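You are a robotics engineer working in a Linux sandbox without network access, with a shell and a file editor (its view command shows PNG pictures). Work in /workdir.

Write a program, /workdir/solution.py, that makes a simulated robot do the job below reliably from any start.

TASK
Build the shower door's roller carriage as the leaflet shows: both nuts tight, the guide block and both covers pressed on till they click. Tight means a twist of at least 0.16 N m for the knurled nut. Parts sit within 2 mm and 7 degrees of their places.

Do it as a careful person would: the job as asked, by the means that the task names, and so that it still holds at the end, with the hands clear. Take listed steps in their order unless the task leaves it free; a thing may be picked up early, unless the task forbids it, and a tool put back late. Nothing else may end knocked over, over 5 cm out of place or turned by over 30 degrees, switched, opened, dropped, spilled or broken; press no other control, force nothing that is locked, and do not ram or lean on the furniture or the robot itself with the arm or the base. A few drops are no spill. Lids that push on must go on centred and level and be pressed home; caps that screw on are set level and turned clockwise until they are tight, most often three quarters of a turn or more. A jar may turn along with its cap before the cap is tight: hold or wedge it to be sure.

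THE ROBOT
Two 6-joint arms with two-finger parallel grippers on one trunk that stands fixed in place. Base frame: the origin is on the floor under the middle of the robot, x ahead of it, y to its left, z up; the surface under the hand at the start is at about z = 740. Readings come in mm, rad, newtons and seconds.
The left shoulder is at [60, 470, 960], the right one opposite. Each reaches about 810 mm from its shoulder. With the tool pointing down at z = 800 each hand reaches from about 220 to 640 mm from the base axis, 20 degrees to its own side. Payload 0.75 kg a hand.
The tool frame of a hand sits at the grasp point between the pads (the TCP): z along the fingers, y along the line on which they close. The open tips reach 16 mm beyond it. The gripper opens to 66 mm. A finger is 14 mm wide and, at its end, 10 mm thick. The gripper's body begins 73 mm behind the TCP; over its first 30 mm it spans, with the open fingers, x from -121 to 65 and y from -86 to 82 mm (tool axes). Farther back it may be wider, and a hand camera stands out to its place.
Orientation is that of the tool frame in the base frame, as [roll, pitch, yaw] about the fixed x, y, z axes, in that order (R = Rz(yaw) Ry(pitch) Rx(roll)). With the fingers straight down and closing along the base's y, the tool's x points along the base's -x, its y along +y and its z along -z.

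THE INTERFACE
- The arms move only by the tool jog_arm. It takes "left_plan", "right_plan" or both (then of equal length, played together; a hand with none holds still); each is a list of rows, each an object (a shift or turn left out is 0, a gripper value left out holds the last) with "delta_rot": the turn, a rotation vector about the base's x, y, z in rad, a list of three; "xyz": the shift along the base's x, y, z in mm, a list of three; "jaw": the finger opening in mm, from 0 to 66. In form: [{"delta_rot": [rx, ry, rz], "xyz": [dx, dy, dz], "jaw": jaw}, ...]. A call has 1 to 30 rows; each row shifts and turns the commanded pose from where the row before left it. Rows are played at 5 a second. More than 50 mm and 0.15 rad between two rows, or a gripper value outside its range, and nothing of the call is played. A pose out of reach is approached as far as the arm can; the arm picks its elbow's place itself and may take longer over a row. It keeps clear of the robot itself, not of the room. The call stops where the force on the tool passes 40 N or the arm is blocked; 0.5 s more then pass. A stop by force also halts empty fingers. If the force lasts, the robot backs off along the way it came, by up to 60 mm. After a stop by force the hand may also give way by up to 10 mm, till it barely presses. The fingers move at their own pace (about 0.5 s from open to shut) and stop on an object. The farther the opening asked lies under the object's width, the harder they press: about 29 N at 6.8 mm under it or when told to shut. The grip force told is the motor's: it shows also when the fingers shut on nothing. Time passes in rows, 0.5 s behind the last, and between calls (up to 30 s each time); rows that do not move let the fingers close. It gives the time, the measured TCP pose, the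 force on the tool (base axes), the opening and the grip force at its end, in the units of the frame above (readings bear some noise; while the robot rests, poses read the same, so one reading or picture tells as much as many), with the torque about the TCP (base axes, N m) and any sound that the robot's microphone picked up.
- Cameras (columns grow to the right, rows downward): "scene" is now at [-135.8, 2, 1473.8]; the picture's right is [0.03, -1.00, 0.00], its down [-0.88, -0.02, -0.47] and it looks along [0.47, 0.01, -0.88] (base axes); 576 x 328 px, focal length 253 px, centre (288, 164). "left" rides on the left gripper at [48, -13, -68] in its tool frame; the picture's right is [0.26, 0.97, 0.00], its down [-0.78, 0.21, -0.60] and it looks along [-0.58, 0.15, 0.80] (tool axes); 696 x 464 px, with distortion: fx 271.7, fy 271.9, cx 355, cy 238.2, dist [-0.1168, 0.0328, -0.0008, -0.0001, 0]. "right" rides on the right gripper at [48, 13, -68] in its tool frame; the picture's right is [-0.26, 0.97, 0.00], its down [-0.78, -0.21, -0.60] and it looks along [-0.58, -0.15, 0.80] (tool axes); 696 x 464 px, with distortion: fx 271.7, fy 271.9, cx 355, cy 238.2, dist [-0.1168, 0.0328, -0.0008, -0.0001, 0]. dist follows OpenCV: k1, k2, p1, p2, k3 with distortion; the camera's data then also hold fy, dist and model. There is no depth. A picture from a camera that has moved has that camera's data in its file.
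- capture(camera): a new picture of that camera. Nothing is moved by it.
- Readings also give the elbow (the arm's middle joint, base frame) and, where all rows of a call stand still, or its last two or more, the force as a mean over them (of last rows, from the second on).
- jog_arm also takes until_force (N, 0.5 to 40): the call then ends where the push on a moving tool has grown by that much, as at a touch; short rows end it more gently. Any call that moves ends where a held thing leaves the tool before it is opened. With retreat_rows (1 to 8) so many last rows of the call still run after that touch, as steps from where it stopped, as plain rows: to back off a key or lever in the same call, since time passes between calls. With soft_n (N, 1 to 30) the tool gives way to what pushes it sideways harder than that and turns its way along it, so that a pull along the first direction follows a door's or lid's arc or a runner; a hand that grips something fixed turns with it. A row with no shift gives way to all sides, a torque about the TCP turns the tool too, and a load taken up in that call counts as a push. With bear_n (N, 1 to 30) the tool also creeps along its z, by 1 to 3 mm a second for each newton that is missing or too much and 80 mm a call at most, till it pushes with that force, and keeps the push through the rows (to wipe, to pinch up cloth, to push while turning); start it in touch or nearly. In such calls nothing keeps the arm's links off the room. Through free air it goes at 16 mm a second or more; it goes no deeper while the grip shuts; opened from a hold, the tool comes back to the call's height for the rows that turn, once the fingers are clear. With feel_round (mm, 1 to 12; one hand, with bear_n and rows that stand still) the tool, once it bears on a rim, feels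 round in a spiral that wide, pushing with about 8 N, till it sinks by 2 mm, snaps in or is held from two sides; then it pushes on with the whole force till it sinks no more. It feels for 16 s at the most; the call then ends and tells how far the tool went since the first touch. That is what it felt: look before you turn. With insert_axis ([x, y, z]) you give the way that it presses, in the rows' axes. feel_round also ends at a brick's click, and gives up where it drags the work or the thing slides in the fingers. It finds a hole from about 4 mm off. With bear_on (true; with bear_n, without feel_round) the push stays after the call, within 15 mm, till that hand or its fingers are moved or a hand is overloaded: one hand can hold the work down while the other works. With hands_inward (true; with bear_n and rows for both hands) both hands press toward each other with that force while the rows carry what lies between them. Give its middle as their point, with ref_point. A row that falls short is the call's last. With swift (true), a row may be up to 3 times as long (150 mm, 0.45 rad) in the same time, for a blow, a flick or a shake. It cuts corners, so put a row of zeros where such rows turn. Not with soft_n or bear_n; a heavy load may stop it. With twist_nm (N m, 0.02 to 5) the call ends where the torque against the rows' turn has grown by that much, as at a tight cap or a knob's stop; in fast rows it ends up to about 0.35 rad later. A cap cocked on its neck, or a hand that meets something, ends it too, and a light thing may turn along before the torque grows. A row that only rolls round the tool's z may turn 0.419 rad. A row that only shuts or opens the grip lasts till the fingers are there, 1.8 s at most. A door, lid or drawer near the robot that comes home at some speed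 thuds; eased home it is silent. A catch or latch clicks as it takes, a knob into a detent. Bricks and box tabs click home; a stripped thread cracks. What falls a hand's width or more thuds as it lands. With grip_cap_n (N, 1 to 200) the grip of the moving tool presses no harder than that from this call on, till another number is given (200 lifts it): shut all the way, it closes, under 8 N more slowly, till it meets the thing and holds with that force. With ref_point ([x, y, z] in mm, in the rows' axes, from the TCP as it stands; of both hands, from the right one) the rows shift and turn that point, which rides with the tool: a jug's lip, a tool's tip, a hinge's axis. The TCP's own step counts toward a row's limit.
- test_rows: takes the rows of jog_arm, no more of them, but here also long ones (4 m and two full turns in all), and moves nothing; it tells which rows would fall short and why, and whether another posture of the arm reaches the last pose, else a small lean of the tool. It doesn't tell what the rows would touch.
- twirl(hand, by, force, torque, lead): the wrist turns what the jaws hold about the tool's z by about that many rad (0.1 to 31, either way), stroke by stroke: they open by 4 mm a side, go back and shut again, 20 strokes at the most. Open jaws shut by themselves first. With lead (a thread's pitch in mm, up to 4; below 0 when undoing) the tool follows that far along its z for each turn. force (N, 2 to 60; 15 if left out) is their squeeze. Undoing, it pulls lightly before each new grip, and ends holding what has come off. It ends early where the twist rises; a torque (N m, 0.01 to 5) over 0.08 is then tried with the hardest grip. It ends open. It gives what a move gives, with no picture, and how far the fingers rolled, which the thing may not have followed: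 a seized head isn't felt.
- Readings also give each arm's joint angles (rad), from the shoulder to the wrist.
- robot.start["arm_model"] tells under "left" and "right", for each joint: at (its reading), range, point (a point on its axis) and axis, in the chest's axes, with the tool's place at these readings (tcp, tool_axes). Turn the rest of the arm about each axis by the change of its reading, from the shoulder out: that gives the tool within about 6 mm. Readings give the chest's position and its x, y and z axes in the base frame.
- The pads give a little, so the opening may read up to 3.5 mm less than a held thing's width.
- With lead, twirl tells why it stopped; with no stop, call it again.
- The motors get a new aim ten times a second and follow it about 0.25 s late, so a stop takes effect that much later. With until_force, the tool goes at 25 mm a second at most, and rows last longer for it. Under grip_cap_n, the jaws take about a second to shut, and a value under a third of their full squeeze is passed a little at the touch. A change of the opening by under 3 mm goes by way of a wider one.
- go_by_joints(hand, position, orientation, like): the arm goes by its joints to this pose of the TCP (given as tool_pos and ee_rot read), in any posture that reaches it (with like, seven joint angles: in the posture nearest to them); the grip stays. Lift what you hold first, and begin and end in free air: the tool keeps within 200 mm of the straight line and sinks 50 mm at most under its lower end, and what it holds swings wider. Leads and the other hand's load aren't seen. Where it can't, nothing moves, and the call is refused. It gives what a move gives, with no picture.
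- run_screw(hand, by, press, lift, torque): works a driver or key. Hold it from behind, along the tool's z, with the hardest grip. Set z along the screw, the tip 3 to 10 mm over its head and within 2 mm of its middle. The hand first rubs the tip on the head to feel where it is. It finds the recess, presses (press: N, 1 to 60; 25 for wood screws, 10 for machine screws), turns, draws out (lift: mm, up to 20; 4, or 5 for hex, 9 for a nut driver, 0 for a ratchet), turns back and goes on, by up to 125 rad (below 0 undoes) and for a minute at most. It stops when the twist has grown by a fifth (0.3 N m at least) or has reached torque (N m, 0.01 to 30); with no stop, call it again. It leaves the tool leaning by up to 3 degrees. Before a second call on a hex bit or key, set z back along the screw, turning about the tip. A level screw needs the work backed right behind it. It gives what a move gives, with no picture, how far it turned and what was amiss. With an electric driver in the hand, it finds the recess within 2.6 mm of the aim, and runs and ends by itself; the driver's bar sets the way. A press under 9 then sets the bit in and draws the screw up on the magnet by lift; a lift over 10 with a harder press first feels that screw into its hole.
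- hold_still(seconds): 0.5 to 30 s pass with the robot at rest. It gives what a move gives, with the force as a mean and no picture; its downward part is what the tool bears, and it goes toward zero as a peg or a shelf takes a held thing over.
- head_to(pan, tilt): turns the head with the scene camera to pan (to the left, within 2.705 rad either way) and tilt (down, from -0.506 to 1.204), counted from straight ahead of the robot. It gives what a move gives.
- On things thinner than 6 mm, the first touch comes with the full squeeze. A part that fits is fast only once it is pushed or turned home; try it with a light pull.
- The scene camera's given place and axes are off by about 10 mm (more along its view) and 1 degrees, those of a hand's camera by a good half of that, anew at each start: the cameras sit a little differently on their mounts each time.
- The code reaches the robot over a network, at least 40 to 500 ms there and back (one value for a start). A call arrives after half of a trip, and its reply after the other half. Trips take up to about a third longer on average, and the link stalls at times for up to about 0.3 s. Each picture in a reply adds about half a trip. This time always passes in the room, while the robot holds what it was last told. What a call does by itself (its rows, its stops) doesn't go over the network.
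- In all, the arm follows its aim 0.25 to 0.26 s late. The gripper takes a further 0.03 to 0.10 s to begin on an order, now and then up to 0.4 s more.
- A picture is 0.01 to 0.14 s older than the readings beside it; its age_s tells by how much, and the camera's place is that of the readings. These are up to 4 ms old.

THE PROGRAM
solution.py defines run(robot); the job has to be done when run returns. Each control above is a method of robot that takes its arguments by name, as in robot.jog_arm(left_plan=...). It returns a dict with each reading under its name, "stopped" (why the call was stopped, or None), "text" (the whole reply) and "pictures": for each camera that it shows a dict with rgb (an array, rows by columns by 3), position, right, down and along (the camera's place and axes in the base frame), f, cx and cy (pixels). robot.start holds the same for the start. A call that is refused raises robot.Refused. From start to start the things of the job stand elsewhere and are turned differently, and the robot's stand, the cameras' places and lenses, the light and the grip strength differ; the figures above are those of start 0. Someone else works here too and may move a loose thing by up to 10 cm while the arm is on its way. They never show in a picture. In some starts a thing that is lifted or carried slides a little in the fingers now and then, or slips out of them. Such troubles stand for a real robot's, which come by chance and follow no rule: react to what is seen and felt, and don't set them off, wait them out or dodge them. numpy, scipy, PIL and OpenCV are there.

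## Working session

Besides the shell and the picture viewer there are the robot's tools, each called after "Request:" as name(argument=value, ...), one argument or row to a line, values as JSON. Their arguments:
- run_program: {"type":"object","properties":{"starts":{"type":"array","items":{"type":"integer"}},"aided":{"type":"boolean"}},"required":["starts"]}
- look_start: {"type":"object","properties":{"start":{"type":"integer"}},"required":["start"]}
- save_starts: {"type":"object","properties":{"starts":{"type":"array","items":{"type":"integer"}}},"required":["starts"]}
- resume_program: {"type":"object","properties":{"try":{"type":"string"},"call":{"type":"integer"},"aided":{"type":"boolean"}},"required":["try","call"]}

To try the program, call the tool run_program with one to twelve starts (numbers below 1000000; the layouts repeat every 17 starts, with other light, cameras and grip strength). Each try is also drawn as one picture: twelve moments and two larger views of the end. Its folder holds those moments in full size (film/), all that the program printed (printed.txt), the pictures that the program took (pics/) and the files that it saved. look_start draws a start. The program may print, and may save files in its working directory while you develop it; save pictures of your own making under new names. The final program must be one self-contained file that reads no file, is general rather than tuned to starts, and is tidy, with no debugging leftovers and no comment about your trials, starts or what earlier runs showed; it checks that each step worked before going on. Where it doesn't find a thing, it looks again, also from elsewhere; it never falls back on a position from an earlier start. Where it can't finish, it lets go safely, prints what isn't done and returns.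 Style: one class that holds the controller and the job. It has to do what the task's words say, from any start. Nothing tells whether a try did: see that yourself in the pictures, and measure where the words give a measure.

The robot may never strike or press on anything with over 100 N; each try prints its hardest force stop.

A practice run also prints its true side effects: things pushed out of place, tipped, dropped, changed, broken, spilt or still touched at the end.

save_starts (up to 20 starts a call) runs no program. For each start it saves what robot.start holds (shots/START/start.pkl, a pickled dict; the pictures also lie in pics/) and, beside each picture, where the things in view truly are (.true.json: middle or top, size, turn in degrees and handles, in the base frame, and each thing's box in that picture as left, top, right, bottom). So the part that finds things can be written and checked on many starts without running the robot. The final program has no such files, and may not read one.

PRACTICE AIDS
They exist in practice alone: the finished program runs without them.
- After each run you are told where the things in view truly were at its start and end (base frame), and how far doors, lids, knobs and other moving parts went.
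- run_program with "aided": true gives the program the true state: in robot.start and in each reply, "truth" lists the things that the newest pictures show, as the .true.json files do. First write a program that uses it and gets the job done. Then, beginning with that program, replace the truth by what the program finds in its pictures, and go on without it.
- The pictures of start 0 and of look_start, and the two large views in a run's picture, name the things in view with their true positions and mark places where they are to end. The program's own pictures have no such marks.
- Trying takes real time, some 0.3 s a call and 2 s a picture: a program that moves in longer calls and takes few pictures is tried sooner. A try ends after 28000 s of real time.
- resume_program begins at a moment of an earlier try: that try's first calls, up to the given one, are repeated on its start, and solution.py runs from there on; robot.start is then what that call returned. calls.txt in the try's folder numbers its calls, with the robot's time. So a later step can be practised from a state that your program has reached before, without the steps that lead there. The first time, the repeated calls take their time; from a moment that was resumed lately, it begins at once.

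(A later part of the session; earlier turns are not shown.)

View /tmp/a.png

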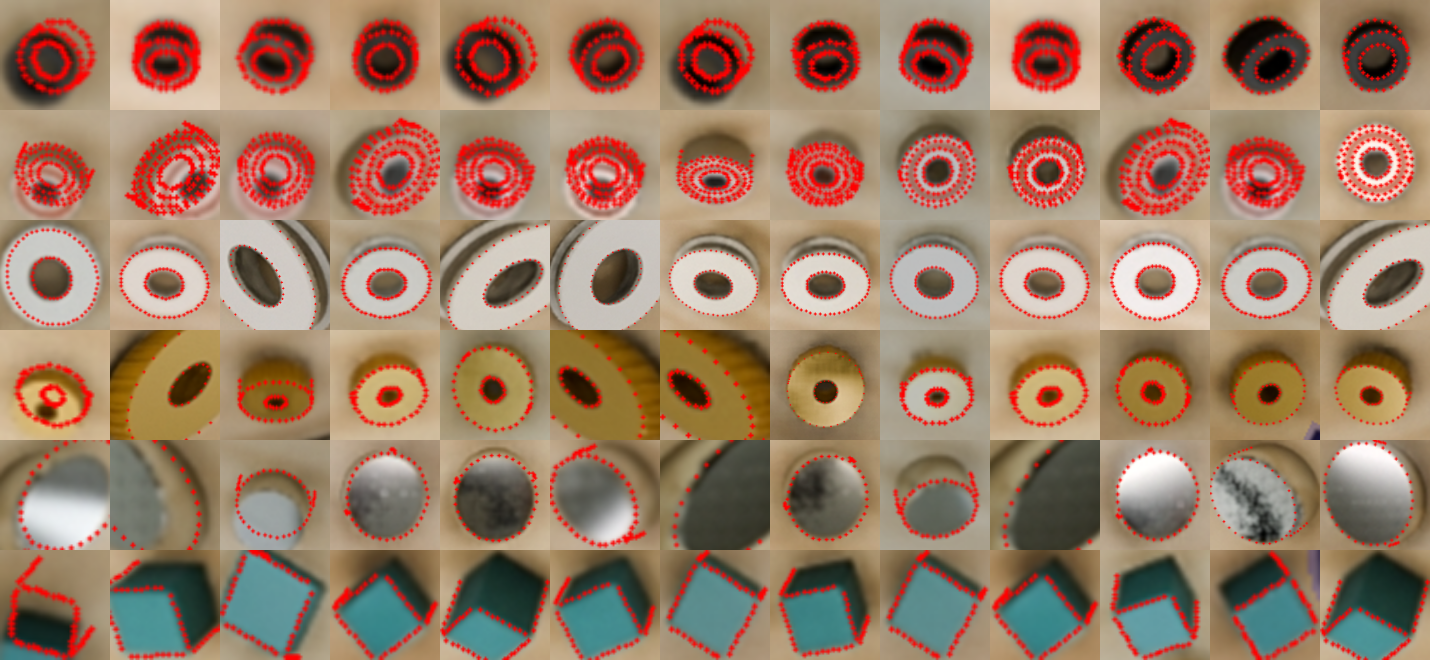

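```bash
cd /workdir; ls; ls dev; cat dev/p1_geom.py
```

```text
dev
pics
runs
shots
solution.py
start0
ba.pkl
ba.py
base.py
finger.pkl
fitfinger.py
fitfinger2.py
fitplate.py
kfit.py
kin.py
mkviews.py
off.py
p1_geom.py
p2_vision.py
pnp.pkl
pnp.py
t1.py
t2.py
t3.py
t4.py
t5.py
views.pkl
vis.py
"""Builds the shower door's roller carriage with two soft arms and their hand cameras.

Lengths are in mm and angles in rad. A pose is a 4 x 4 matrix. The arms are calibrated
against the plate and the parts, and every grasp and fit is measured anew from close by.
"""
from types import SimpleNamespace

import cv2
import numpy as np
from scipy.optimize import least_squares
from scipy.spatial.transform import Rotation

TABLE = 740.0
WORK_AREA = ((180.0, 720.0), (-520.0, 520.0))
HANDS = ("left", "right")
UP = np.array([0.0, 0.0, 1.0])

# The arms.
SHOULDER = {"left": np.array([60.0, 470.0, 960.0]), "right": np.array([60.0, -470.0, 960.0])}
UPPER_ARM = np.array([60.0, 0.0, 300.0])
FOREARM = 300.0
WRIST_TO_TCP = 199.8
REACH = 590.0
STIFFNESS = np.array([75.0, 100.0, 150.0, 10.0, 12.0, 3.0])
# How far a joint's command leads the joint while it turns one way or the other.
LEAD_UP = np.array([0.003, 0.009, -0.003, 0.004, 0.010, 0.006])
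LEAD_DOWN = np.array([-0.003, -0.032, -0.017, -0.006, -0.002, -0.006])
JOINT_STEP = np.array([0.0006, 0.0012, 0.0015, 0.002, 0.002, 0.005])

# A finger in the tool frame, with y counted from its pad.
OPEN = 66.0
TIP = 16.0
FINGER_EDGES = np.array([[14.17, 14.19, -12.0], [8.98, 0.3, 16.44], [-0.97, -0.07, 15.56],
                         [-23.33, 6.17, -45.0]])
FINGER_HULLS = (
    np.array([[9.7, -0.6, 17.0], [-1.6, -0.6, 16.3], [15.3, 14.8, -11.5], [18.0, 21.0, -25.0],
              [-28.0, 6.0, -55.0], [-36.0, 9.0, -72.0], [20.0, 25.0, -60.0], [24.0, 3.0, -40.0]]),
    np.array([[17.0, 18.0, -21.0], [20.0, 30.0, -26.0], [22.0, 36.0, -34.0], [20.0, 42.0, -52.0],
              [-12.0, 52.0, -72.0], [-30.0, 9.0, -72.0], [22.0, 5.0, -32.0], [15.0, 5.0, -60.0]]))

# The parts: radius, height, circles (radius, height) and walls (radius, from, to) that show,
# how high above the part's foot the fingertips end, and its foot's height once fitted.
PARTS = {
    "block": SimpleNamespace(radius=11.0, height=26.0, tips=12.0, seat=10.0),
    "ring": SimpleNamespace(radius=9.6, height=10.0, tips=1.8, seat=10.0,
                            circles=[(9.7, 10.0), (5.5, 10.0), (9.7, 0.0)], walls=[(9.7, 0.0, 10.0)]),
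    "bearing": SimpleNamespace(radius=14.5, height=14.0, tips=3.0, seat=20.0,
                               circles=[(14.35, 14.0), (12.25, 14.0), (9.05, 14.0), (5.67, 14.0)],
                               walls=[(14.5, 0.0, 14.0)]),
    "wheel": SimpleNamespace(radius=27.8, height=18.0, tips=2.0, seat=20.0,
                             circles=[(27.8, 18.0), (12.0, 18.0)], walls=[]),
    "nut": SimpleNamespace(radius=13.5, height=14.0, tips=6.0, seat=34.0,
                           circles=[(13.5, 14.0), (4.03, 14.0)], walls=[(13.5, 4.0, 14.0)]),
    "cover": SimpleNamespace(radius=17.5, height=21.0, tips=7.0, seat=38.5,
                             circles=[(16.35, 20.0)], walls=[(17.5, 0.0, 19.0)]),
}
STEPS = ("block", "ring", "bearing", "wheel", "nut", "cover")

# The plate, in a frame under its middle with x along its length.
PLATE_HALF = (85.0, 29.0)
PLATE_TOP = 10.0
AXLES = ((-52.0, 0.0), (52.0, 0.0))
SHANK_TOP, AXLE_TOP = 34.0, 56.0
PEG, PEG_TOP = (0.0, -16.3), 22.0


# ---------------------------------------------------------------- poses and kinematics

def pose_of(position=(0.0, 0.0, 0.0), rotation=None):
    pose = np.eye(4)
    pose[:3, 3] = position
    if rotation is not None:
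        pose[:3, :3] = rotation
    return pose


def turn(vector):
    return Rotation.from_rotvec(vector).as_matrix()


def rot_y(angle):
    c, s = np.cos(angle), np.sin(angle)
    return np.array([[c, 0.0, s], [0.0, 1.0, 0.0], [-s, 0.0, c]])


def rot_z(angle):
    c, s = np.cos(angle), np.sin(angle)
    return np.array([[c, -s, 0.0], [s, c, 0.0], [0.0, 0.0, 1.0]])


def wrap(angle, period=2 * np.pi):
    return (angle + period / 2) % period - period / 2


def heading(vector):
    return np.arctan2(vector[1], vector[0])


def apply(pose, points):
    return np.asarray(points, float) @ pose[:3, :3].T + pose[:3, 3]


def nudged(pose, step):
    """The pose shifted by step[:3] and turned about its own origin by step[3:], if given."""
    rotation = pose[:3, :3] if len(step) == 3 else turn(step[3:]) @ pose[:3, :3]
    return pose_of(pose[:3, 3] + step[:3], rotation)


def difference(pose, origin):
    """The step that nudges origin to pose."""
    rotation = Rotation.from_matrix(pose[:3, :3] @ origin[:3, :3].T)
    return np.r_[pose[:3, 3] - origin[:3, 3], rotation.as_rotvec()]


def pointing_down(yaw, lean=0.0):
    """Tool axes with the camera facing along yaw and the fingers leaning the same way."""
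    return rot_z(yaw) @ rot_y(np.pi - lean)


def forward(hand, q):
    upper = rot_z(q[0]) @ rot_y(q[1])
    fore = upper @ rot_y(q[2])
    tool = fore @ rot_z(q[3]) @ rot_y(q[4]) @ rot_z(q[5])
    reach = upper @ UPPER_ARM + FOREARM * fore[:, 2] + WRIST_TO_TCP * tool[:, 2]
    return pose_of(SHOULDER[hand] + reach, tool)


def wrist_of(hand, pose):
    return pose[:3, 3] - WRIST_TO_TCP * pose[:3, 2] - SHOULDER[hand]


def inverse(hand, pose):
    wrist = wrist_of(hand, pose)
    upper, kink = np.linalg.norm(UPPER_ARM), np.arctan2(UPPER_ARM[0], UPPER_ARM[2])
    cosine = (wrist @ wrist - upper ** 2 - FOREARM ** 2) / (2 * upper * FOREARM)
    bend = np.arccos(np.clip(cosine, -1.0, 1.0))
    lift = (np.arctan2(np.hypot(*wrist[:2]), wrist[2])
            - np.arctan2(FOREARM * np.sin(bend), upper + FOREARM * np.cos(bend)))
    rest = (rot_z(heading(wrist)) @ rot_y(lift + bend)).T @ pose[:3, :3]
    return np.array([heading(wrist), lift - kink, bend + kink, heading(rest[:, 2]),
                     np.arccos(rest[2, 2]), np.arctan2(rest[2, 1], -rest[2, 0])])


def jacobian(hand, q):
    here = forward(hand, q)
    return np.column_stack([difference(forward(hand, q + step), here) / 1e-5
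                            for step in 1e-5 * np.eye(6)])


def reaches(hand, pose, limit=REACH):
    q = inverse(hand, pose)
    return (260.0 < np.linalg.norm(wrist_of(hand, pose)) < limit and q[1] < 1.15
            and abs(q[3]) < 1.2 and 0.3 < q[4] < 2.1 and abs(q[5]) < 2.8)
```

```bash
cd /workdir; cat dev/p2_vision.py
```

```text
# ---------------------------------------------------------------- pictures

def project(view, points):
    local = (np.asarray(points) - view.pose[:3, 3]) @ view.pose[:3, :3]
    depth = np.maximum(local[..., 2], 1.0)
    x, y = local[..., 0] / depth, local[..., 1] / depth
    k1, k2, p1, p2, k3 = view.dist
    r = x * x + y * y
    gain = 1 + r * (k1 + r * (k2 + r * k3))
    bent = np.stack([x * gain + 2 * p1 * x * y + p2 * (r + 2 * x * x),
                     y * gain + p1 * (r + 2 * y * y) + 2 * p2 * x * y], -1)
    return np.clip(bent * view.focal + view.centre, -5000.0, 5000.0)


def sample(image, pixels):
    grid = np.asarray(pixels, np.float32)
    rows = grid.reshape(-1, grid.shape[-2], 2)
    values = cv2.remap(image, rows[..., 0], rows[..., 1], cv2.INTER_LINEAR)
    return values.reshape(grid.shape[:-1] + image.shape[2:])


def shows(view, points):
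    """Which points lie in the picture and not behind the fingers or what they hold."""
    return sample(view.free, project(view, points)) > 0.99


def mask_out(view, corners):
    """Marks the convex body with these corners as hiding what lies behind it."""
    share = np.linspace(0.0, 1.0, 5)[:, None, None, None]
    points = (corners[:, None] * share + corners[None] * (1 - share)).reshape(-1, 3)
    cv2.fillConvexPoly(view.free, cv2.convexHull(np.round(project(view, points)).astype(np.int32)), 0.0)


def finger_points(points, opening, side):
    return (points + (0.0, opening / 2, 0.0)) * (1, side, 1)


def line(start, end, count, margin=0.12):
    """Points on a straight edge, each row a position and a tangent."""
    start, run = np.array(start, float), np.subtract(end, start)
    share = np.linspace(margin, 1 - margin, count)[:, None]
    return np.hstack([start + share * run, np.tile(run / np.linalg.norm(run), (count, 1))])


def circle(middle, radius, height, count=None):
    angle = np.linspace(0, 2 * np.pi, count or int(12 + 1.5 * radius), endpoint=False)
    c, s = np.cos(angle), np.sin(angle)
    return np.column_stack([middle[0] + radius * c, middle[1] + radius * s, height + 0 * c,
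                            -s, c, 0 * c])


def wall(middle, radius, low, high, eye):
    """The two outlines of an upright cylinder as seen from eye."""
    to_eye = eye[:2] - middle
    spread = np.arccos(min(1.0, radius / np.linalg.norm(to_eye)))
    feet = [middle + radius * rot_z(heading(to_eye) + side * spread)[:2, 0] for side in (-1, 1)]
    count = int(2 + (high - low) / 4)
    return np.vstack([line((*foot, low), (*foot, high), count) for foot in feet])


def rectangle(middle, half_x, half_y, height, spacing):
    corners = np.array([(-1, -1), (1, -1), (1, 1), (-1, 1), (-1, -1)]) * (half_x, half_y) + middle
    lengths = np.linalg.norm(np.diff(corners, axis=0), axis=1)
    return np.vstack([line((*a, height), (*b, height), int(2 + length / spacing), min(0.25, 2.5 / length))
                      for a, b, length in zip(corners, corners[1:], lengths)])


def square_walls(middle, half, low, high, eye):
    """The two outlines of an upright square post as seen from eye."""
    corners = np.array([(-1, -1), (1, -1), (1, 1), (-1, 1)]) * half + middle
    bearing = wrap(heading((corners - eye[:2]).T) - heading(middle - eye[:2]))
    return np.vstack([line((*corners[i], low), (*corners[i], high), int(2 + (high - low) / 4))
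                      for i in (bearing.argmin(), bearing.argmax())])


def unhidden(edges, solids, eye):
    """Drops the edge points that upright cylinders (middle, radius, from, to) hide from eye."""
    ray = eye - edges[:, :3]
    keep = np.ones(len(edges), bool)
    for middle, radius, low, high in solids:
        first = np.maximum((low - edges[:, 2]) / ray[:, 2], 0.0)
        last = (high - 0.3 - edges[:, 2]) / ray[:, 2]
        off = edges[:, :2] - middle
        nearest = -(off * ray[:, :2]).sum(1) / ((ray[:, :2] ** 2).sum(1) + 1e-9)
        nearest = np.minimum(np.maximum(nearest, first), last)
        keep &= (last < first) | (np.linalg.norm(off + nearest[:, None] * ray[:, :2], axis=1) > radius - 0.3)
    return edges[keep]


def part_shape(kind, eye, middle=(0.0, 0.0), foot=0.0):
    """The edges and the solids of a part."""
    part, middle = PARTS[kind], np.array(middle)
    top = foot + part.height
    if kind == "block":
        edges = [rectangle(middle, part.radius - 0.3, part.radius - 0.3, top - 0.3, 3.0),
                 square_walls(middle, part.radius - 0.3, foot, top, eye)]
        return edges, [(middle, part.radius + 1.5, foot, top - 0.5)]
    edges = [circle(middle, radius, foot + height) for radius, height in part.circles]
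    edges += [wall(middle, radius, foot + low, foot + high, eye) for radius, low, high in part.walls]
    top = foot + part.circles[0][1]
    if kind == "wheel":
        return edges, [(middle, part.radius, foot, top - 4.0)]
    return edges, [(middle, part.radius, foot, top)]


def part_outline(kind):
    def outline(eye):
        edges, solids = part_shape(kind, eye)
        return unhidden(np.vstack(edges), solids, eye)
    return outline


def peg_outline(eye):
    return np.vstack([rectangle(np.array(PEG), 2.65, 2.65, PEG_TOP, 4.0),
                      square_walls(np.array(PEG), 3.87, PLATE_TOP, PEG_TOP - 2.0, eye)])


def plate_outline(fitted=(), peg=True):
    """The outline of the plate with the fitted parts, given as (kind, middle, foot)."""
    def outline(eye):
        edges = [rectangle(np.zeros(2), PLATE_HALF[0] - 1.3, PLATE_HALF[1] - 1.3, PLATE_TOP, 6.0)]
        edges += [peg_outline(eye)] if peg else []
        solids = []
        for axle in np.array(AXLES):
            edges += [wall(axle, 4.75, PLATE_TOP, SHANK_TOP, eye), circle(axle, 4.75, PLATE_TOP),
                      circle(axle, 4.75, SHANK_TOP), wall(axle, 3.75, SHANK_TOP + 4.0, AXLE_TOP, eye),
                      circle(axle, 2.8, AXLE_TOP)]
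            solids += [(axle, 4.75, PLATE_TOP, SHANK_TOP), (axle, 3.75, SHANK_TOP, AXLE_TOP)]
        for kind, middle, foot in fitted:
            more_edges, more_solids = part_shape(kind, eye, middle, foot)
            edges, solids = edges + more_edges, solids + more_solids
        return unhidden(np.vstack(edges), solids, eye)
    return outline


def finger_outline(opening):
    pieces = []
    for side in (-1, 1):
        corners = finger_points(FINGER_EDGES, opening, side)
        for start, end, count in zip(corners, corners[1:], (14, 8, 20)):
            pieces.append(line(start, end, count) * (1, 1, 1, -side, -side, -side))
    return np.vstack(pieces)


def edge_normals(view, points, tangents):
    pixels = project(view, points)
    along = project(view, points + 0.05 * tangents) - pixels
    along /= np.linalg.norm(along, axis=1, keepdims=True) + 1e-12
    return pixels, along[:, ::-1] * (1, -1)


def find_edges(view, pixels, normals, span, rising=False):
    """Offset along each normal of the strongest edge within span pixels, and its strength."""
    steps = np.arange(-span - 0.5, span + 0.51, 0.5)
    across = pixels[:, None] + normals[:, None] * steps[:, None]
    along = normals[:, None, ::-1] * (-1, 1)
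    profile = sum(sample(view.image, across + k * along) for k in (-1, 0, 1)) / 3
    slope, steps = profile[:, 2:] - profile[:, :-2], steps[1:-1]
    slope = slope.mean(-1) if rising else np.linalg.norm(slope, axis=-1)
    best = np.argmax(slope * (1 - 0.4 * (steps / span) ** 2), axis=1)
    inner = np.clip(best, 1, len(steps) - 2)
    a, b, c = (slope[np.arange(len(best)), inner + k] for k in (-1, 0, 1))
    offset = steps[inner] + 0.5 * np.clip(0.5 * (a - c) / np.minimum(a - 2 * b + c, -1e-6), -1, 1)
    return offset, np.where(best == inner, b, 0.0)


def fit_outline(view, outline, guess, doubt, spans=(4, 2.5, 1.5, 1.5), start=None, rising=False):
    """Fits a thing's pose to the edges in a picture, given a guess and its six standard errors.

    Gives the pose, what the picture tells about it (information matrix), the share of the
    outline that is in view, and the share of that which lies on an edge.
    """
    pose = guess if start is None else start
    prior = np.diag(1 / np.square(doubt))
    for span in spans:
        edges = outline(apply(np.linalg.inv(pose), view.pose[:3, 3]))
        seen = shows(view, apply(pose, edges[:, :3]))
        if seen.sum() < 8:
            return SimpleNamespace(pose=pose, information=np.zeros((6, 6)), seen=0.0, match=0.0)
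        local = edges[seen, :3]
        pixels, normals = edge_normals(view, apply(pose, local), edges[seen, 3:] @ pose[:3, :3].T)
        offset, strength = find_edges(view, pixels, normals, span, rising)
        found = pixels + normals * offset[:, None]
        trust = np.clip((strength - 4.0) / 8.0, 0.0, 1.0) / 0.4 ** 2
        for scale in (span / 2, span / 3, span / 4):
            points = apply(pose, local)
            pixels = project(view, points)
            miss = ((found - pixels) * normals).sum(1)
            slope = np.column_stack([((project(view, points + 0.01 * axis) - pixels) * normals).sum(1)
                                     for axis in np.eye(3)]) / 0.01
            slope = np.hstack([slope, np.cross(points - pose[:3, 3], slope)])
            weighted = slope.T * trust / (1 + (miss / scale) ** 2)
            information = weighted @ slope
            pull = weighted @ miss - prior @ difference(pose, guess)
            pose = nudged(pose, np.linalg.solve(information + prior, pull))
    match = np.mean((np.abs(miss) < 0.9) & (strength > 8.0))
    return SimpleNamespace(pose=pose, information=information, seen=seen.mean(), match=match)


def best_shift(view, edges, pose, shifts, rising=False):
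    """Of the given shifts of a thing, the one that puts its outline on the strongest edges."""
    points = apply(pose, edges[:, :3])
    _, normals = edge_normals(view, points, edges[:, 3:] @ pose[:3, :3].T)
    soft = cv2.GaussianBlur(np.sqrt(view.image), (0, 0), 1.5 if rising else 0.8)
    normals *= 3.0 if rising else 1.2
    scores = []
    for batch in np.array_split(shifts, 1 + len(shifts) // 4000):
        pixels = project(view, points + batch[:, None])
        step = sample(soft, pixels + normals) - sample(soft, pixels - normals)
        step = step.mean(-1) if rising else np.linalg.norm(step, axis=-1)
        free = sample(view.free, pixels) > 0.99
        scores.append((np.clip(step, -3.0, 3.0) * free).sum(1) / (free.sum(1) + 0.2 * len(points)))
    return shifts[np.concatenate(scores).argmax()]


def grid(*axes):
    return np.stack(np.meshgrid(*axes, indexing="ij"), -1)


def top_view(view, height, step, radius=330.0):
    """The table around the camera as seen from straight above: colours, what shows, places."""
    axes = [np.arange(max(low, min(at, high) - radius), min(high, max(at, low) + radius), step)
            for (low, high), at in zip(WORK_AREA, view.pose[:2, 3])]
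    places = grid(*axes, [TABLE + height])[:, :, 0]
    pixels = project(view, places)
    near = np.linalg.norm(places[..., :2] - view.pose[:2, 3], axis=-1) < radius
    return sample(view.image, pixels), near & (sample(view.free, pixels) > 0.99), places


def warmth(colours):
    return np.log((colours[..., 0] + 6.0) / (colours[..., 2] + 6.0))


def wood_colour(view):
    """The typical colour of the table top in this picture."""
    colours = view.image[view.free > 0.99][::7]
    return np.median(colours[warmth(colours) >= np.percentile(warmth(colours), 50)], axis=0)


def find_plate(view):
    """A rough pose of the plate, up to half a turn, as the best grey rectangle on the wood."""
    step = 2.5
    colours, valid, places = top_view(view, PLATE_TOP, step)
    grey = np.clip((warmth(view.wood) - warmth(colours) - 0.1) / 0.2, 0.0, 1.0)
    lit = colours.mean(-1) > 0.35 * view.wood.mean()
    plate_like = ((grey * lit - 0.4) * valid).astype(np.float32)
    wood_like = ((0.4 - np.maximum(grey, ~lit)) * valid).astype(np.float32)
    spots = grid(*[np.arange(-46, 47) * step] * 2)
    best, pose = 0.3, None
    for yaw in np.arange(0.0, np.pi, 0.1):
        outside = (np.abs(spots @ rot_z(yaw)[:2, :2]) - PLATE_HALF).max(-1)
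        body, rim = outside < 0, (outside > 2) & (outside < 16)
        score = (cv2.filter2D(plate_like, -1, np.float32(body / body.sum()), borderType=cv2.BORDER_CONSTANT)
                 + cv2.filter2D(wood_like, -1, np.float32(rim / rim.sum()), borderType=cv2.BORDER_CONSTANT))
        if score.max() > best:
            best = score.max()
            pose = pose_of((*places.reshape(-1, 3)[score.argmax(), :2], TABLE), rot_z(yaw))
    return pose, best


def roundness(colours, valid, radii):
    """For each radius, a map of how well a circle around each pixel lies on edges."""
    soft = cv2.GaussianBlur(colours, (0, 0), 0.7)
    gx, gy = cv2.Sobel(soft, -1, 0, 1) / 8, cv2.Sobel(soft, -1, 1, 0) / 8
    weight = cv2.erode(np.float32(valid), np.ones((5, 5))) / ((gx * gx + gy * gy).sum(-1) + 6.0 ** 2)
    straight, diagonal = (gx * gx - gy * gy).sum(-1) * weight, 2 * (gx * gy).sum(-1) * weight
    maps = {}
    for radius in radii:
        x, y = np.moveaxis(grid(*[np.arange(-int(radius) - 4, int(radius) + 5)] * 2), -1, 0)
        distance = np.hypot(x, y) + 1e-9
        band = np.exp(-0.5 * (distance - radius) ** 2)
        band /= band.sum() * distance ** 2
        maps[radius] = (cv2.filter2D(straight, -1, np.float32(band * (x * x - y * y)))
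                        + cv2.filter2D(diagonal, -1, np.float32(band * 2 * x * y)))
    return maps


def peaks(score, least, apart):
    """Indices of the local maxima above least, best first."""
    highest = cv2.dilate(score, np.ones((apart, apart)))
    found = np.argwhere((score >= highest) & (score > least))
    return [tuple(i) for i in found[np.argsort(-score[tuple(found.T)])]]


def tint(view, pose, inner, outer, height):
    """Lightness, warmth and redness of a level ring on a thing, relative to the wood."""
    points = apply(pose, np.vstack([circle((0, 0), radius, height, 24)[:, :3]
                                    for radius in np.linspace(inner, outer, 3)]))
    seen = shows(view, points)
    if seen.sum() < 10:
        return np.full(3, np.nan)
    r, g, b = np.log((sample(view.image, project(view, points[seen])) + 6.0) / (view.wood + 6.0)).T
    return np.median([(r + g + b) / 3, r - b, r - g], axis=1)
```

```bash
cd /workdir; cat dev/base.py; cat dev/off.py; cat dev/t4.py; cat dev/t5.py; cat solution.py | head -80
```

```text
import numpy as np, time, pickle
from scipy.spatial.transform import Rotation as Rot
def Rx(a): c,s=np.cos(a),np.sin(a); return np.array([[1,0,0],[0,c,-s],[0,s,c]])
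def Ry(a): c,s=np.cos(a),np.sin(a); return np.array([[c,0,s],[0,1,0],[-s,0,c]])
def Rz(a): c,s=np.cos(a),np.sin(a); return np.array([[c,-s,0],[s,c,0],[0,0,1]])
def rpy(v): return Rz(v[2])@Ry(v[1])@Rx(v[0])
def rv(R): return Rot.from_matrix(R).as_rotvec()
def ex(w): return Rot.from_rotvec(w).as_matrix()
DOWN=np.diag([-1.,1,-1])
SG={'left':-1,'right':1}
def fk(h,q):
    S=np.array([60,-470*SG[h],960.]); A=Rz(q[0]); B=A@Ry(q[1]); C=B@Ry(q[2])
    R=C@Rz(q[3])@Ry(q[4])@Rz(q[5])
    return S+B@[60,0,300]+C@[0,0,300]+R@[0,0,199.8],R
def ik(h,p,R):
    S=np.array([60,-470*SG[h],960.]); w=p-R@[0,0,199.8]-S
    a=np.arctan2(w[1],w[0]); r=np.hypot(w[0],w[1]); d=np.hypot(r,w[2]); L=np.hypot(60,300); o=np.arctan2(60,300)
    e=np.arccos(np.clip((d*d-L*L-9e4)/(2*L*300),-1,1))
    u=np.arctan2(r,w[2])-np.arctan2(300*np.sin(e),L+300*np.cos(e))
    q2=u-o; q3=e+o
    M=(Rz(a)@Ry(q2+q3)).T@R
    return np.array([a,q2,q3,np.arctan2(M[1,2],M[0,2]),np.arccos(M[2,2]),np.arctan2(M[2,1],-M[2,0])])
class X:
    def __init__(s,robot):
        s.r=robot; s.last=robot.start; s.log=[]; s.n=0; s.tag=''
        s.cmd={h:(np.array(s.last[h+'_tool_pos'],float),rpy(s.last[h+'_ee_rot'])) for h in('left','right')}
    def pose(s,h): return np.array(s.last[h+'_tool_pos'],float),rpy(s.last[h+'_ee_rot'])
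    def rec(s,kind,o,**k):
        s.n+=1
        d={a:b for a,b in o.items() if a not in('pictures',)}
        d['pics']={c:{a:b for a,b in p.items() if a!='rgb'} for c,p in o['pictures'].items()}
        d.update(kind=kind,n=s.n,tag=s.tag,cmd={h:(a.copy(),b.copy()) for h,(a,b) in s.cmd.items()},**k); s.log.append(d)
    def path(s,h,poses,jaw=None,still=0,step=30,**k):
        p0,R0=s.cmd[h]; rows=[]
        for p,R in poses:
            d=np.array(p)-p0; w=rv(R@R0.T)
            n=int(max(1,np.ceil(np.linalg.norm(d)/step),np.ceil(np.linalg.norm(w)/0.12)))
            rows+=[{'xyz':list(d/n),'delta_rot':list(w/n)} for _ in range(n)]
            p0,R0=np.array(p,float),R
        rows+=[{'xyz':[0,0,0]} for _ in range(still)]
        if jaw is not None:
            for r in rows: r['jaw']=jaw
        o=s.r.jog_arm(**{h+'_plan':rows},**k)
        s.cmd[h]=(p0,R0); s.last=o; s.rec('move',o,hand=h)
        return o
    def move(s,h,p,R,**k): return s.path(h,[(p,R)],**k)
    def cap(s,h):
        o=s.r.capture(camera=h); s.rec('cap',o,hand=h); return o
    def save(s):
        pickle.dump((dict((k,v) for k,v in s.r.start.items() if k!='pictures'),s.log),open('log.pkl','wb'))
"""offline helpers"""
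import pickle,glob,json,sys,time
exec(open('/workdir/dev/p1_geom.py').read()+open('/workdir/dev/p2_vision.py').read())
np.set_printoptions(precision=2,suppress=True,linewidth=220)
import kin, vis
FM=pickle.load(open('/workdir/dev/finger.pkl','rb'))[1]
def oldview(rgb,tool,mount,w):
    img=rgb.astype(np.float32); v=SimpleNamespace(image=img,pose=tool@mount,focal=vis.F,centre=vis.C0,dist=vis.DIST,free=np.pad(np.ones((458,690),np.float32),3))
    for hull in FINGER_HULLS:
        for sd in(-1,1): mask_out(v,apply(tool,finger_points(hull,w,sd)))
    v.wood=wood_colour(v); g=150/v.wood.mean(); v.image*=g; v.wood*=g
    return v
def omount(s,h):
    x=FM[f'{s}{h}']; t,R=vis.nominal(h); return pose_of(t+x[:3],turn(x[3:])@R)
def draw(v,items,zoom=1,tint=True):
    im=np.clip(v.image[...,::-1],0,255).copy()
    if tint: im[v.free<.5]=im[v.free<.5]*.8+[40,0,0]
    im=cv2.resize(im.astype(np.uint8),None,fx=zoom,fy=zoom,interpolation=cv2.INTER_CUBIC if zoom>1 else cv2.INTER_AREA)
    for outline,pose,col in items:
        P=apply(pose,outline(apply(np.linalg.inv(pose),v.pose[:3,3]))[:,:3])
        for u in project(v,P)[shows(v,P)]: cv2.circle(im,tuple(np.round((u+.5)*zoom-.5).astype(int)),1 if zoom>1.5 else 0,col,-1)
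    return im
def sheet(ims,n,f='/tmp/a.png'):
    ims=list(ims); ims+=[ims[0]*0]*(-len(ims)%n); cv2.imwrite(f,np.vstack([np.hstack(ims[i:i+n]) for i in range(0,len(ims),n)]))
from off import *
ims=[]
for s in range(17):
    d=pickle.load(open(f'../shots/{s}/start.pkl','rb')); tr=[t for t in json.load(open(f'../shots/{s}/pics/000_scene.true.json'))['things'] if 'plate' in t['name']][0]
    for h in HANDS:
        v=oldview(d['pictures'][h]['rgb'],pose_of(d[h+'_tool_pos'],kin.rpy(d[h+'_ee_rot'])),omount(s,h),66)
        t=time.time(); p,sc=find_plate(v)
        if p is None: continue
        f=fit_outline(v,plate_outline(peg=False),p,[10,10,10,.06,.06,.1],spans=(8,6,4,2.5,1.5,1.5))
        pg=[fit_outline(v,peg_outline,f.pose@pose_of(rotation=rot_z(a)),[.3,.3,.3,.001,.001,.001],spans=(1.5,)).match for a in(0,np.pi)]
        print(s,h[0],'%.2f seen %.2f match %.2f'%(sc,f.seen,f.match),np.round(f.pose[:2,3]-tr['centre'][:2]),'%.0f'%np.degrees(wrap(heading(f.pose[:,0])-np.radians(tr['yaw']))),np.array(pg),'%.2fs'%(time.time()-t))
        if len(ims)<6 and s>10: ims.append(draw(v,[(plate_outline(),f.pose,(0,0,255))],.7))
sheet(ims,3)
from off import *
V=pickle.load(open('views.pkl','rb')); F={}; crops={}
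for v in V:
    v.image=v.image.astype(np.float32); v.free=v.free.astype(np.float32)
    for k,c,yaw in v.things:
        if k not in PARTS: continue
        p=pose_of((*c,740),rot_z(np.radians(yaw))); ol=part_outline(k); eye=apply(np.linalg.inv(p),v.pose[:3,3])
        if np.hypot(*eye[:2])>300 or not shows(v,apply(p,circle((0,0),PARTS[k].radius+2,PARTS[k].height)[:,:3])).all(): continue
        p=nudged(p,best_shift(v,ol(eye),p,grid(np.arange(-8,8.1,1.),np.arange(-8,8.1,1.),[0]).reshape(-1,3)))
        f=fit_outline(v,ol,p,[3,3,1,.001,.001,.05],spans=(2,1.5,1.5)); H=PARTS[k].height; R=PARTS[k].radius
        band={'ring':(6.7,8.6),'bearing':(10.2,11.2),'wheel':(14,25),'nut':(6,12),'cover':(2,14),'block':(1,8)}[k]
        hole={'ring':(0,4),'bearing':(6.8,8),'wheel':(0,10),'nut':(0,2.5),'cover':(0,3),'block':(0,3)}[k]
        F.setdefault(k,[]).append(np.r_[f.match,tint(v,f.pose,*band,H),tint(v,f.pose,*hole,H),tint(v,f.pose,R+10,R+20,0)])
        u=project(v,apply(f.pose,[0,0,H/2])); s=(R+9)*272/np.linalg.norm(eye)
        im=draw(v,[(ol,f.pose,(0,0,255))],2); crops.setdefault(k,[]).append((f.match,cv2.resize(cv2.getRectSubPix(im,(int(4*s),int(4*s)),tuple(2*u)),(110,110))))
    v.image=v.free=None
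for k in F:
    A=np.array(F[k]); print(k,len(A)); print(np.nanpercentile(A,[0,5,50,95,100],axis=0))
sheet([c[1] for k in crops for c in sorted(crops[k],key=lambda c:c[0])[:8]+crops[k][::len(crops[k])//5][:5]],13)
import numpy as np, time, pickle
from scipy.spatial.transform import Rotation as Rot
def Rx(a): c,s=np.cos(a),np.sin(a); return np.array([[1,0,0],[0,c,-s],[0,s,c]])
def Ry(a): c,s=np.cos(a),np.sin(a); return np.array([[c,0,s],[0,1,0],[-s,0,c]])
def Rz(a): c,s=np.cos(a),np.sin(a); return np.array([[c,-s,0],[s,c,0],[0,0,1]])
def rpy(v): return Rz(v[2])@Ry(v[1])@Rx(v[0])
def rv(R): return Rot.from_matrix(R).as_rotvec()
def ex(w): return Rot.from_rotvec(w).as_matrix()
DOWN=np.diag([-1.,1,-1])
SG={'left':-1,'right':1}
def fk(h,q):
    S=np.array([60,-470*SG[h],960.]); A=Rz(q[0]); B=A@Ry(q[1]); C=B@Ry(q[2])
    R=C@Rz(q[3])@Ry(q[4])@Rz(q[5])
    return S+B@[60,0,300]+C@[0,0,300]+R@[0,0,199.8],R
def ik(h,p,R):
    S=np.array([60,-470*SG[h],960.]); w=p-R@[0,0,199.8]-S
    a=np.arctan2(w[1],w[0]); r=np.hypot(w[0],w[1]); d=np.hypot(r,w[2]); L=np.hypot(60,300); o=np.arctan2(60,300)
    e=np.arccos(np.clip((d*d-L*L-9e4)/(2*L*300),-1,1))
    u=np.arctan2(r,w[2])-np.arctan2(300*np.sin(e),L+300*np.cos(e))
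    q2=u-o; q3=e+o
    M=(Rz(a)@Ry(q2+q3)).T@R
    return np.array([a,q2,q3,np.arctan2(M[1,2],M[0,2]),np.arccos(M[2,2]),np.arctan2(M[2,1],-M[2,0])])
class X:
    def __init__(s,robot):
        s.r=robot; s.last=robot.start; s.log=[]; s.n=0; s.tag=''
        s.cmd={h:(np.array(s.last[h+'_tool_pos'],float),rpy(s.last[h+'_ee_rot'])) for h in('left','right')}
    def pose(s,h): return np.array(s.last[h+'_tool_pos'],float),rpy(s.last[h+'_ee_rot'])
    def rec(s,kind,o,**k):
        s.n+=1
        d={a:b for a,b in o.items() if a not in('pictures',)}
        d['pics']={c:{a:b for a,b in p.items() if a!='rgb'} for c,p in o['pictures'].items()}
        d.update(kind=kind,n=s.n,tag=s.tag,cmd={h:(a.copy(),b.copy()) for h,(a,b) in s.cmd.items()},**k); s.log.append(d)
    def path(s,h,poses,jaw=None,still=0,step=30,**k):
        p0,R0=s.cmd[h]; rows=[]
        for p,R in poses:
            d=np.array(p)-p0; w=rv(R@R0.T)
            n=int(max(1,np.ceil(np.linalg.norm(d)/step),np.ceil(np.linalg.norm(w)/0.12)))
            rows+=[{'xyz':list(d/n),'delta_rot':list(w/n)} for _ in range(n)]
            p0,R0=np.array(p,float),R
        rows+=[{'xyz':[0,0,0]} for _ in range(still)]
        if jaw is not None:
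            for r in rows: r['jaw']=jaw
        o=s.r.jog_arm(**{h+'_plan':rows},**k)
        s.cmd[h]=(p0,R0); s.last=o; s.rec('move',o,hand=h)
        return o
    def move(s,h,p,R,**k): return s.path(h,[(p,R)],**k)
    def cap(s,h):
        o=s.r.capture(camera=h); s.rec('cap',o,hand=h); return o
    def save(s):
        pickle.dump((dict((k,v) for k,v in s.r.start.items() if k!='pictures'),s.log),open('log.pkl','wb'))
HI=np.array([.003,.010,.000,.004,.010,.006]); LO=np.array([-.003,-.032,-.016,-.008,-.006,-.006])
def servo(x,h,p,R,mode,n=6):
    qs=ik(h,p,R); out=[]
    hi,lo=HI.copy(),LO.copy()
    for i in range(n):
        q=ik(h,*x.pose(h)); u=ik(h,*x.cmd[h]); e=qs-q
        if mode=='int': u=u+e*(1 if i==0 else .8)
        else:
            gap=u-q
            start=np.where(e>0,np.maximum(gap,hi*.6),np.minimum(gap,lo*.6+[0,0,-.002,0,0,0]))
            act=np.abs(e)>np.array([.0006,.0015,.0015,.002,.002,.004])
            u=np.where(act,q+start+e*.9,u)
        x.move(h,*fk(h,u)); out.append(x.pose(h)[0]-p)
    print(mode,' '.join('(%.1f %.1f %.1f)'%tuple(o) for o in out))
def run(robot):
    x=X(robot)
    x.move('right',[330,-130,900],Rz(np.pi/2)@Ry(-.6)@DOWN)
    x.move('left',[330,40,930],DOWN); x.cap('right')
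    x.move('left',[330,40,930],Rz(-1.2)@DOWN,jaw=20); x.cap('right')
    x.move('left',[330,20,920],DOWN,jaw=20); x.cap('right')
    x.move('right',[350,-380,1000],DOWN)
    rng=np.random.default_rng(1); h='left'
    for k in range(12):
        P=np.array([340,60,850.])+rng.uniform(-1,1,3)*[60,60,10]; R=Rz(-.9)@DOWN
        x.move(h,P+rng.uniform(-1,1,3)*[60,60,0]+[0,0,20],R)
        x.move(h,P,R); x.tag='s%d'%k
        servo(x,h,P,R,'int' if k%2 else 'db')
    x.save()
```

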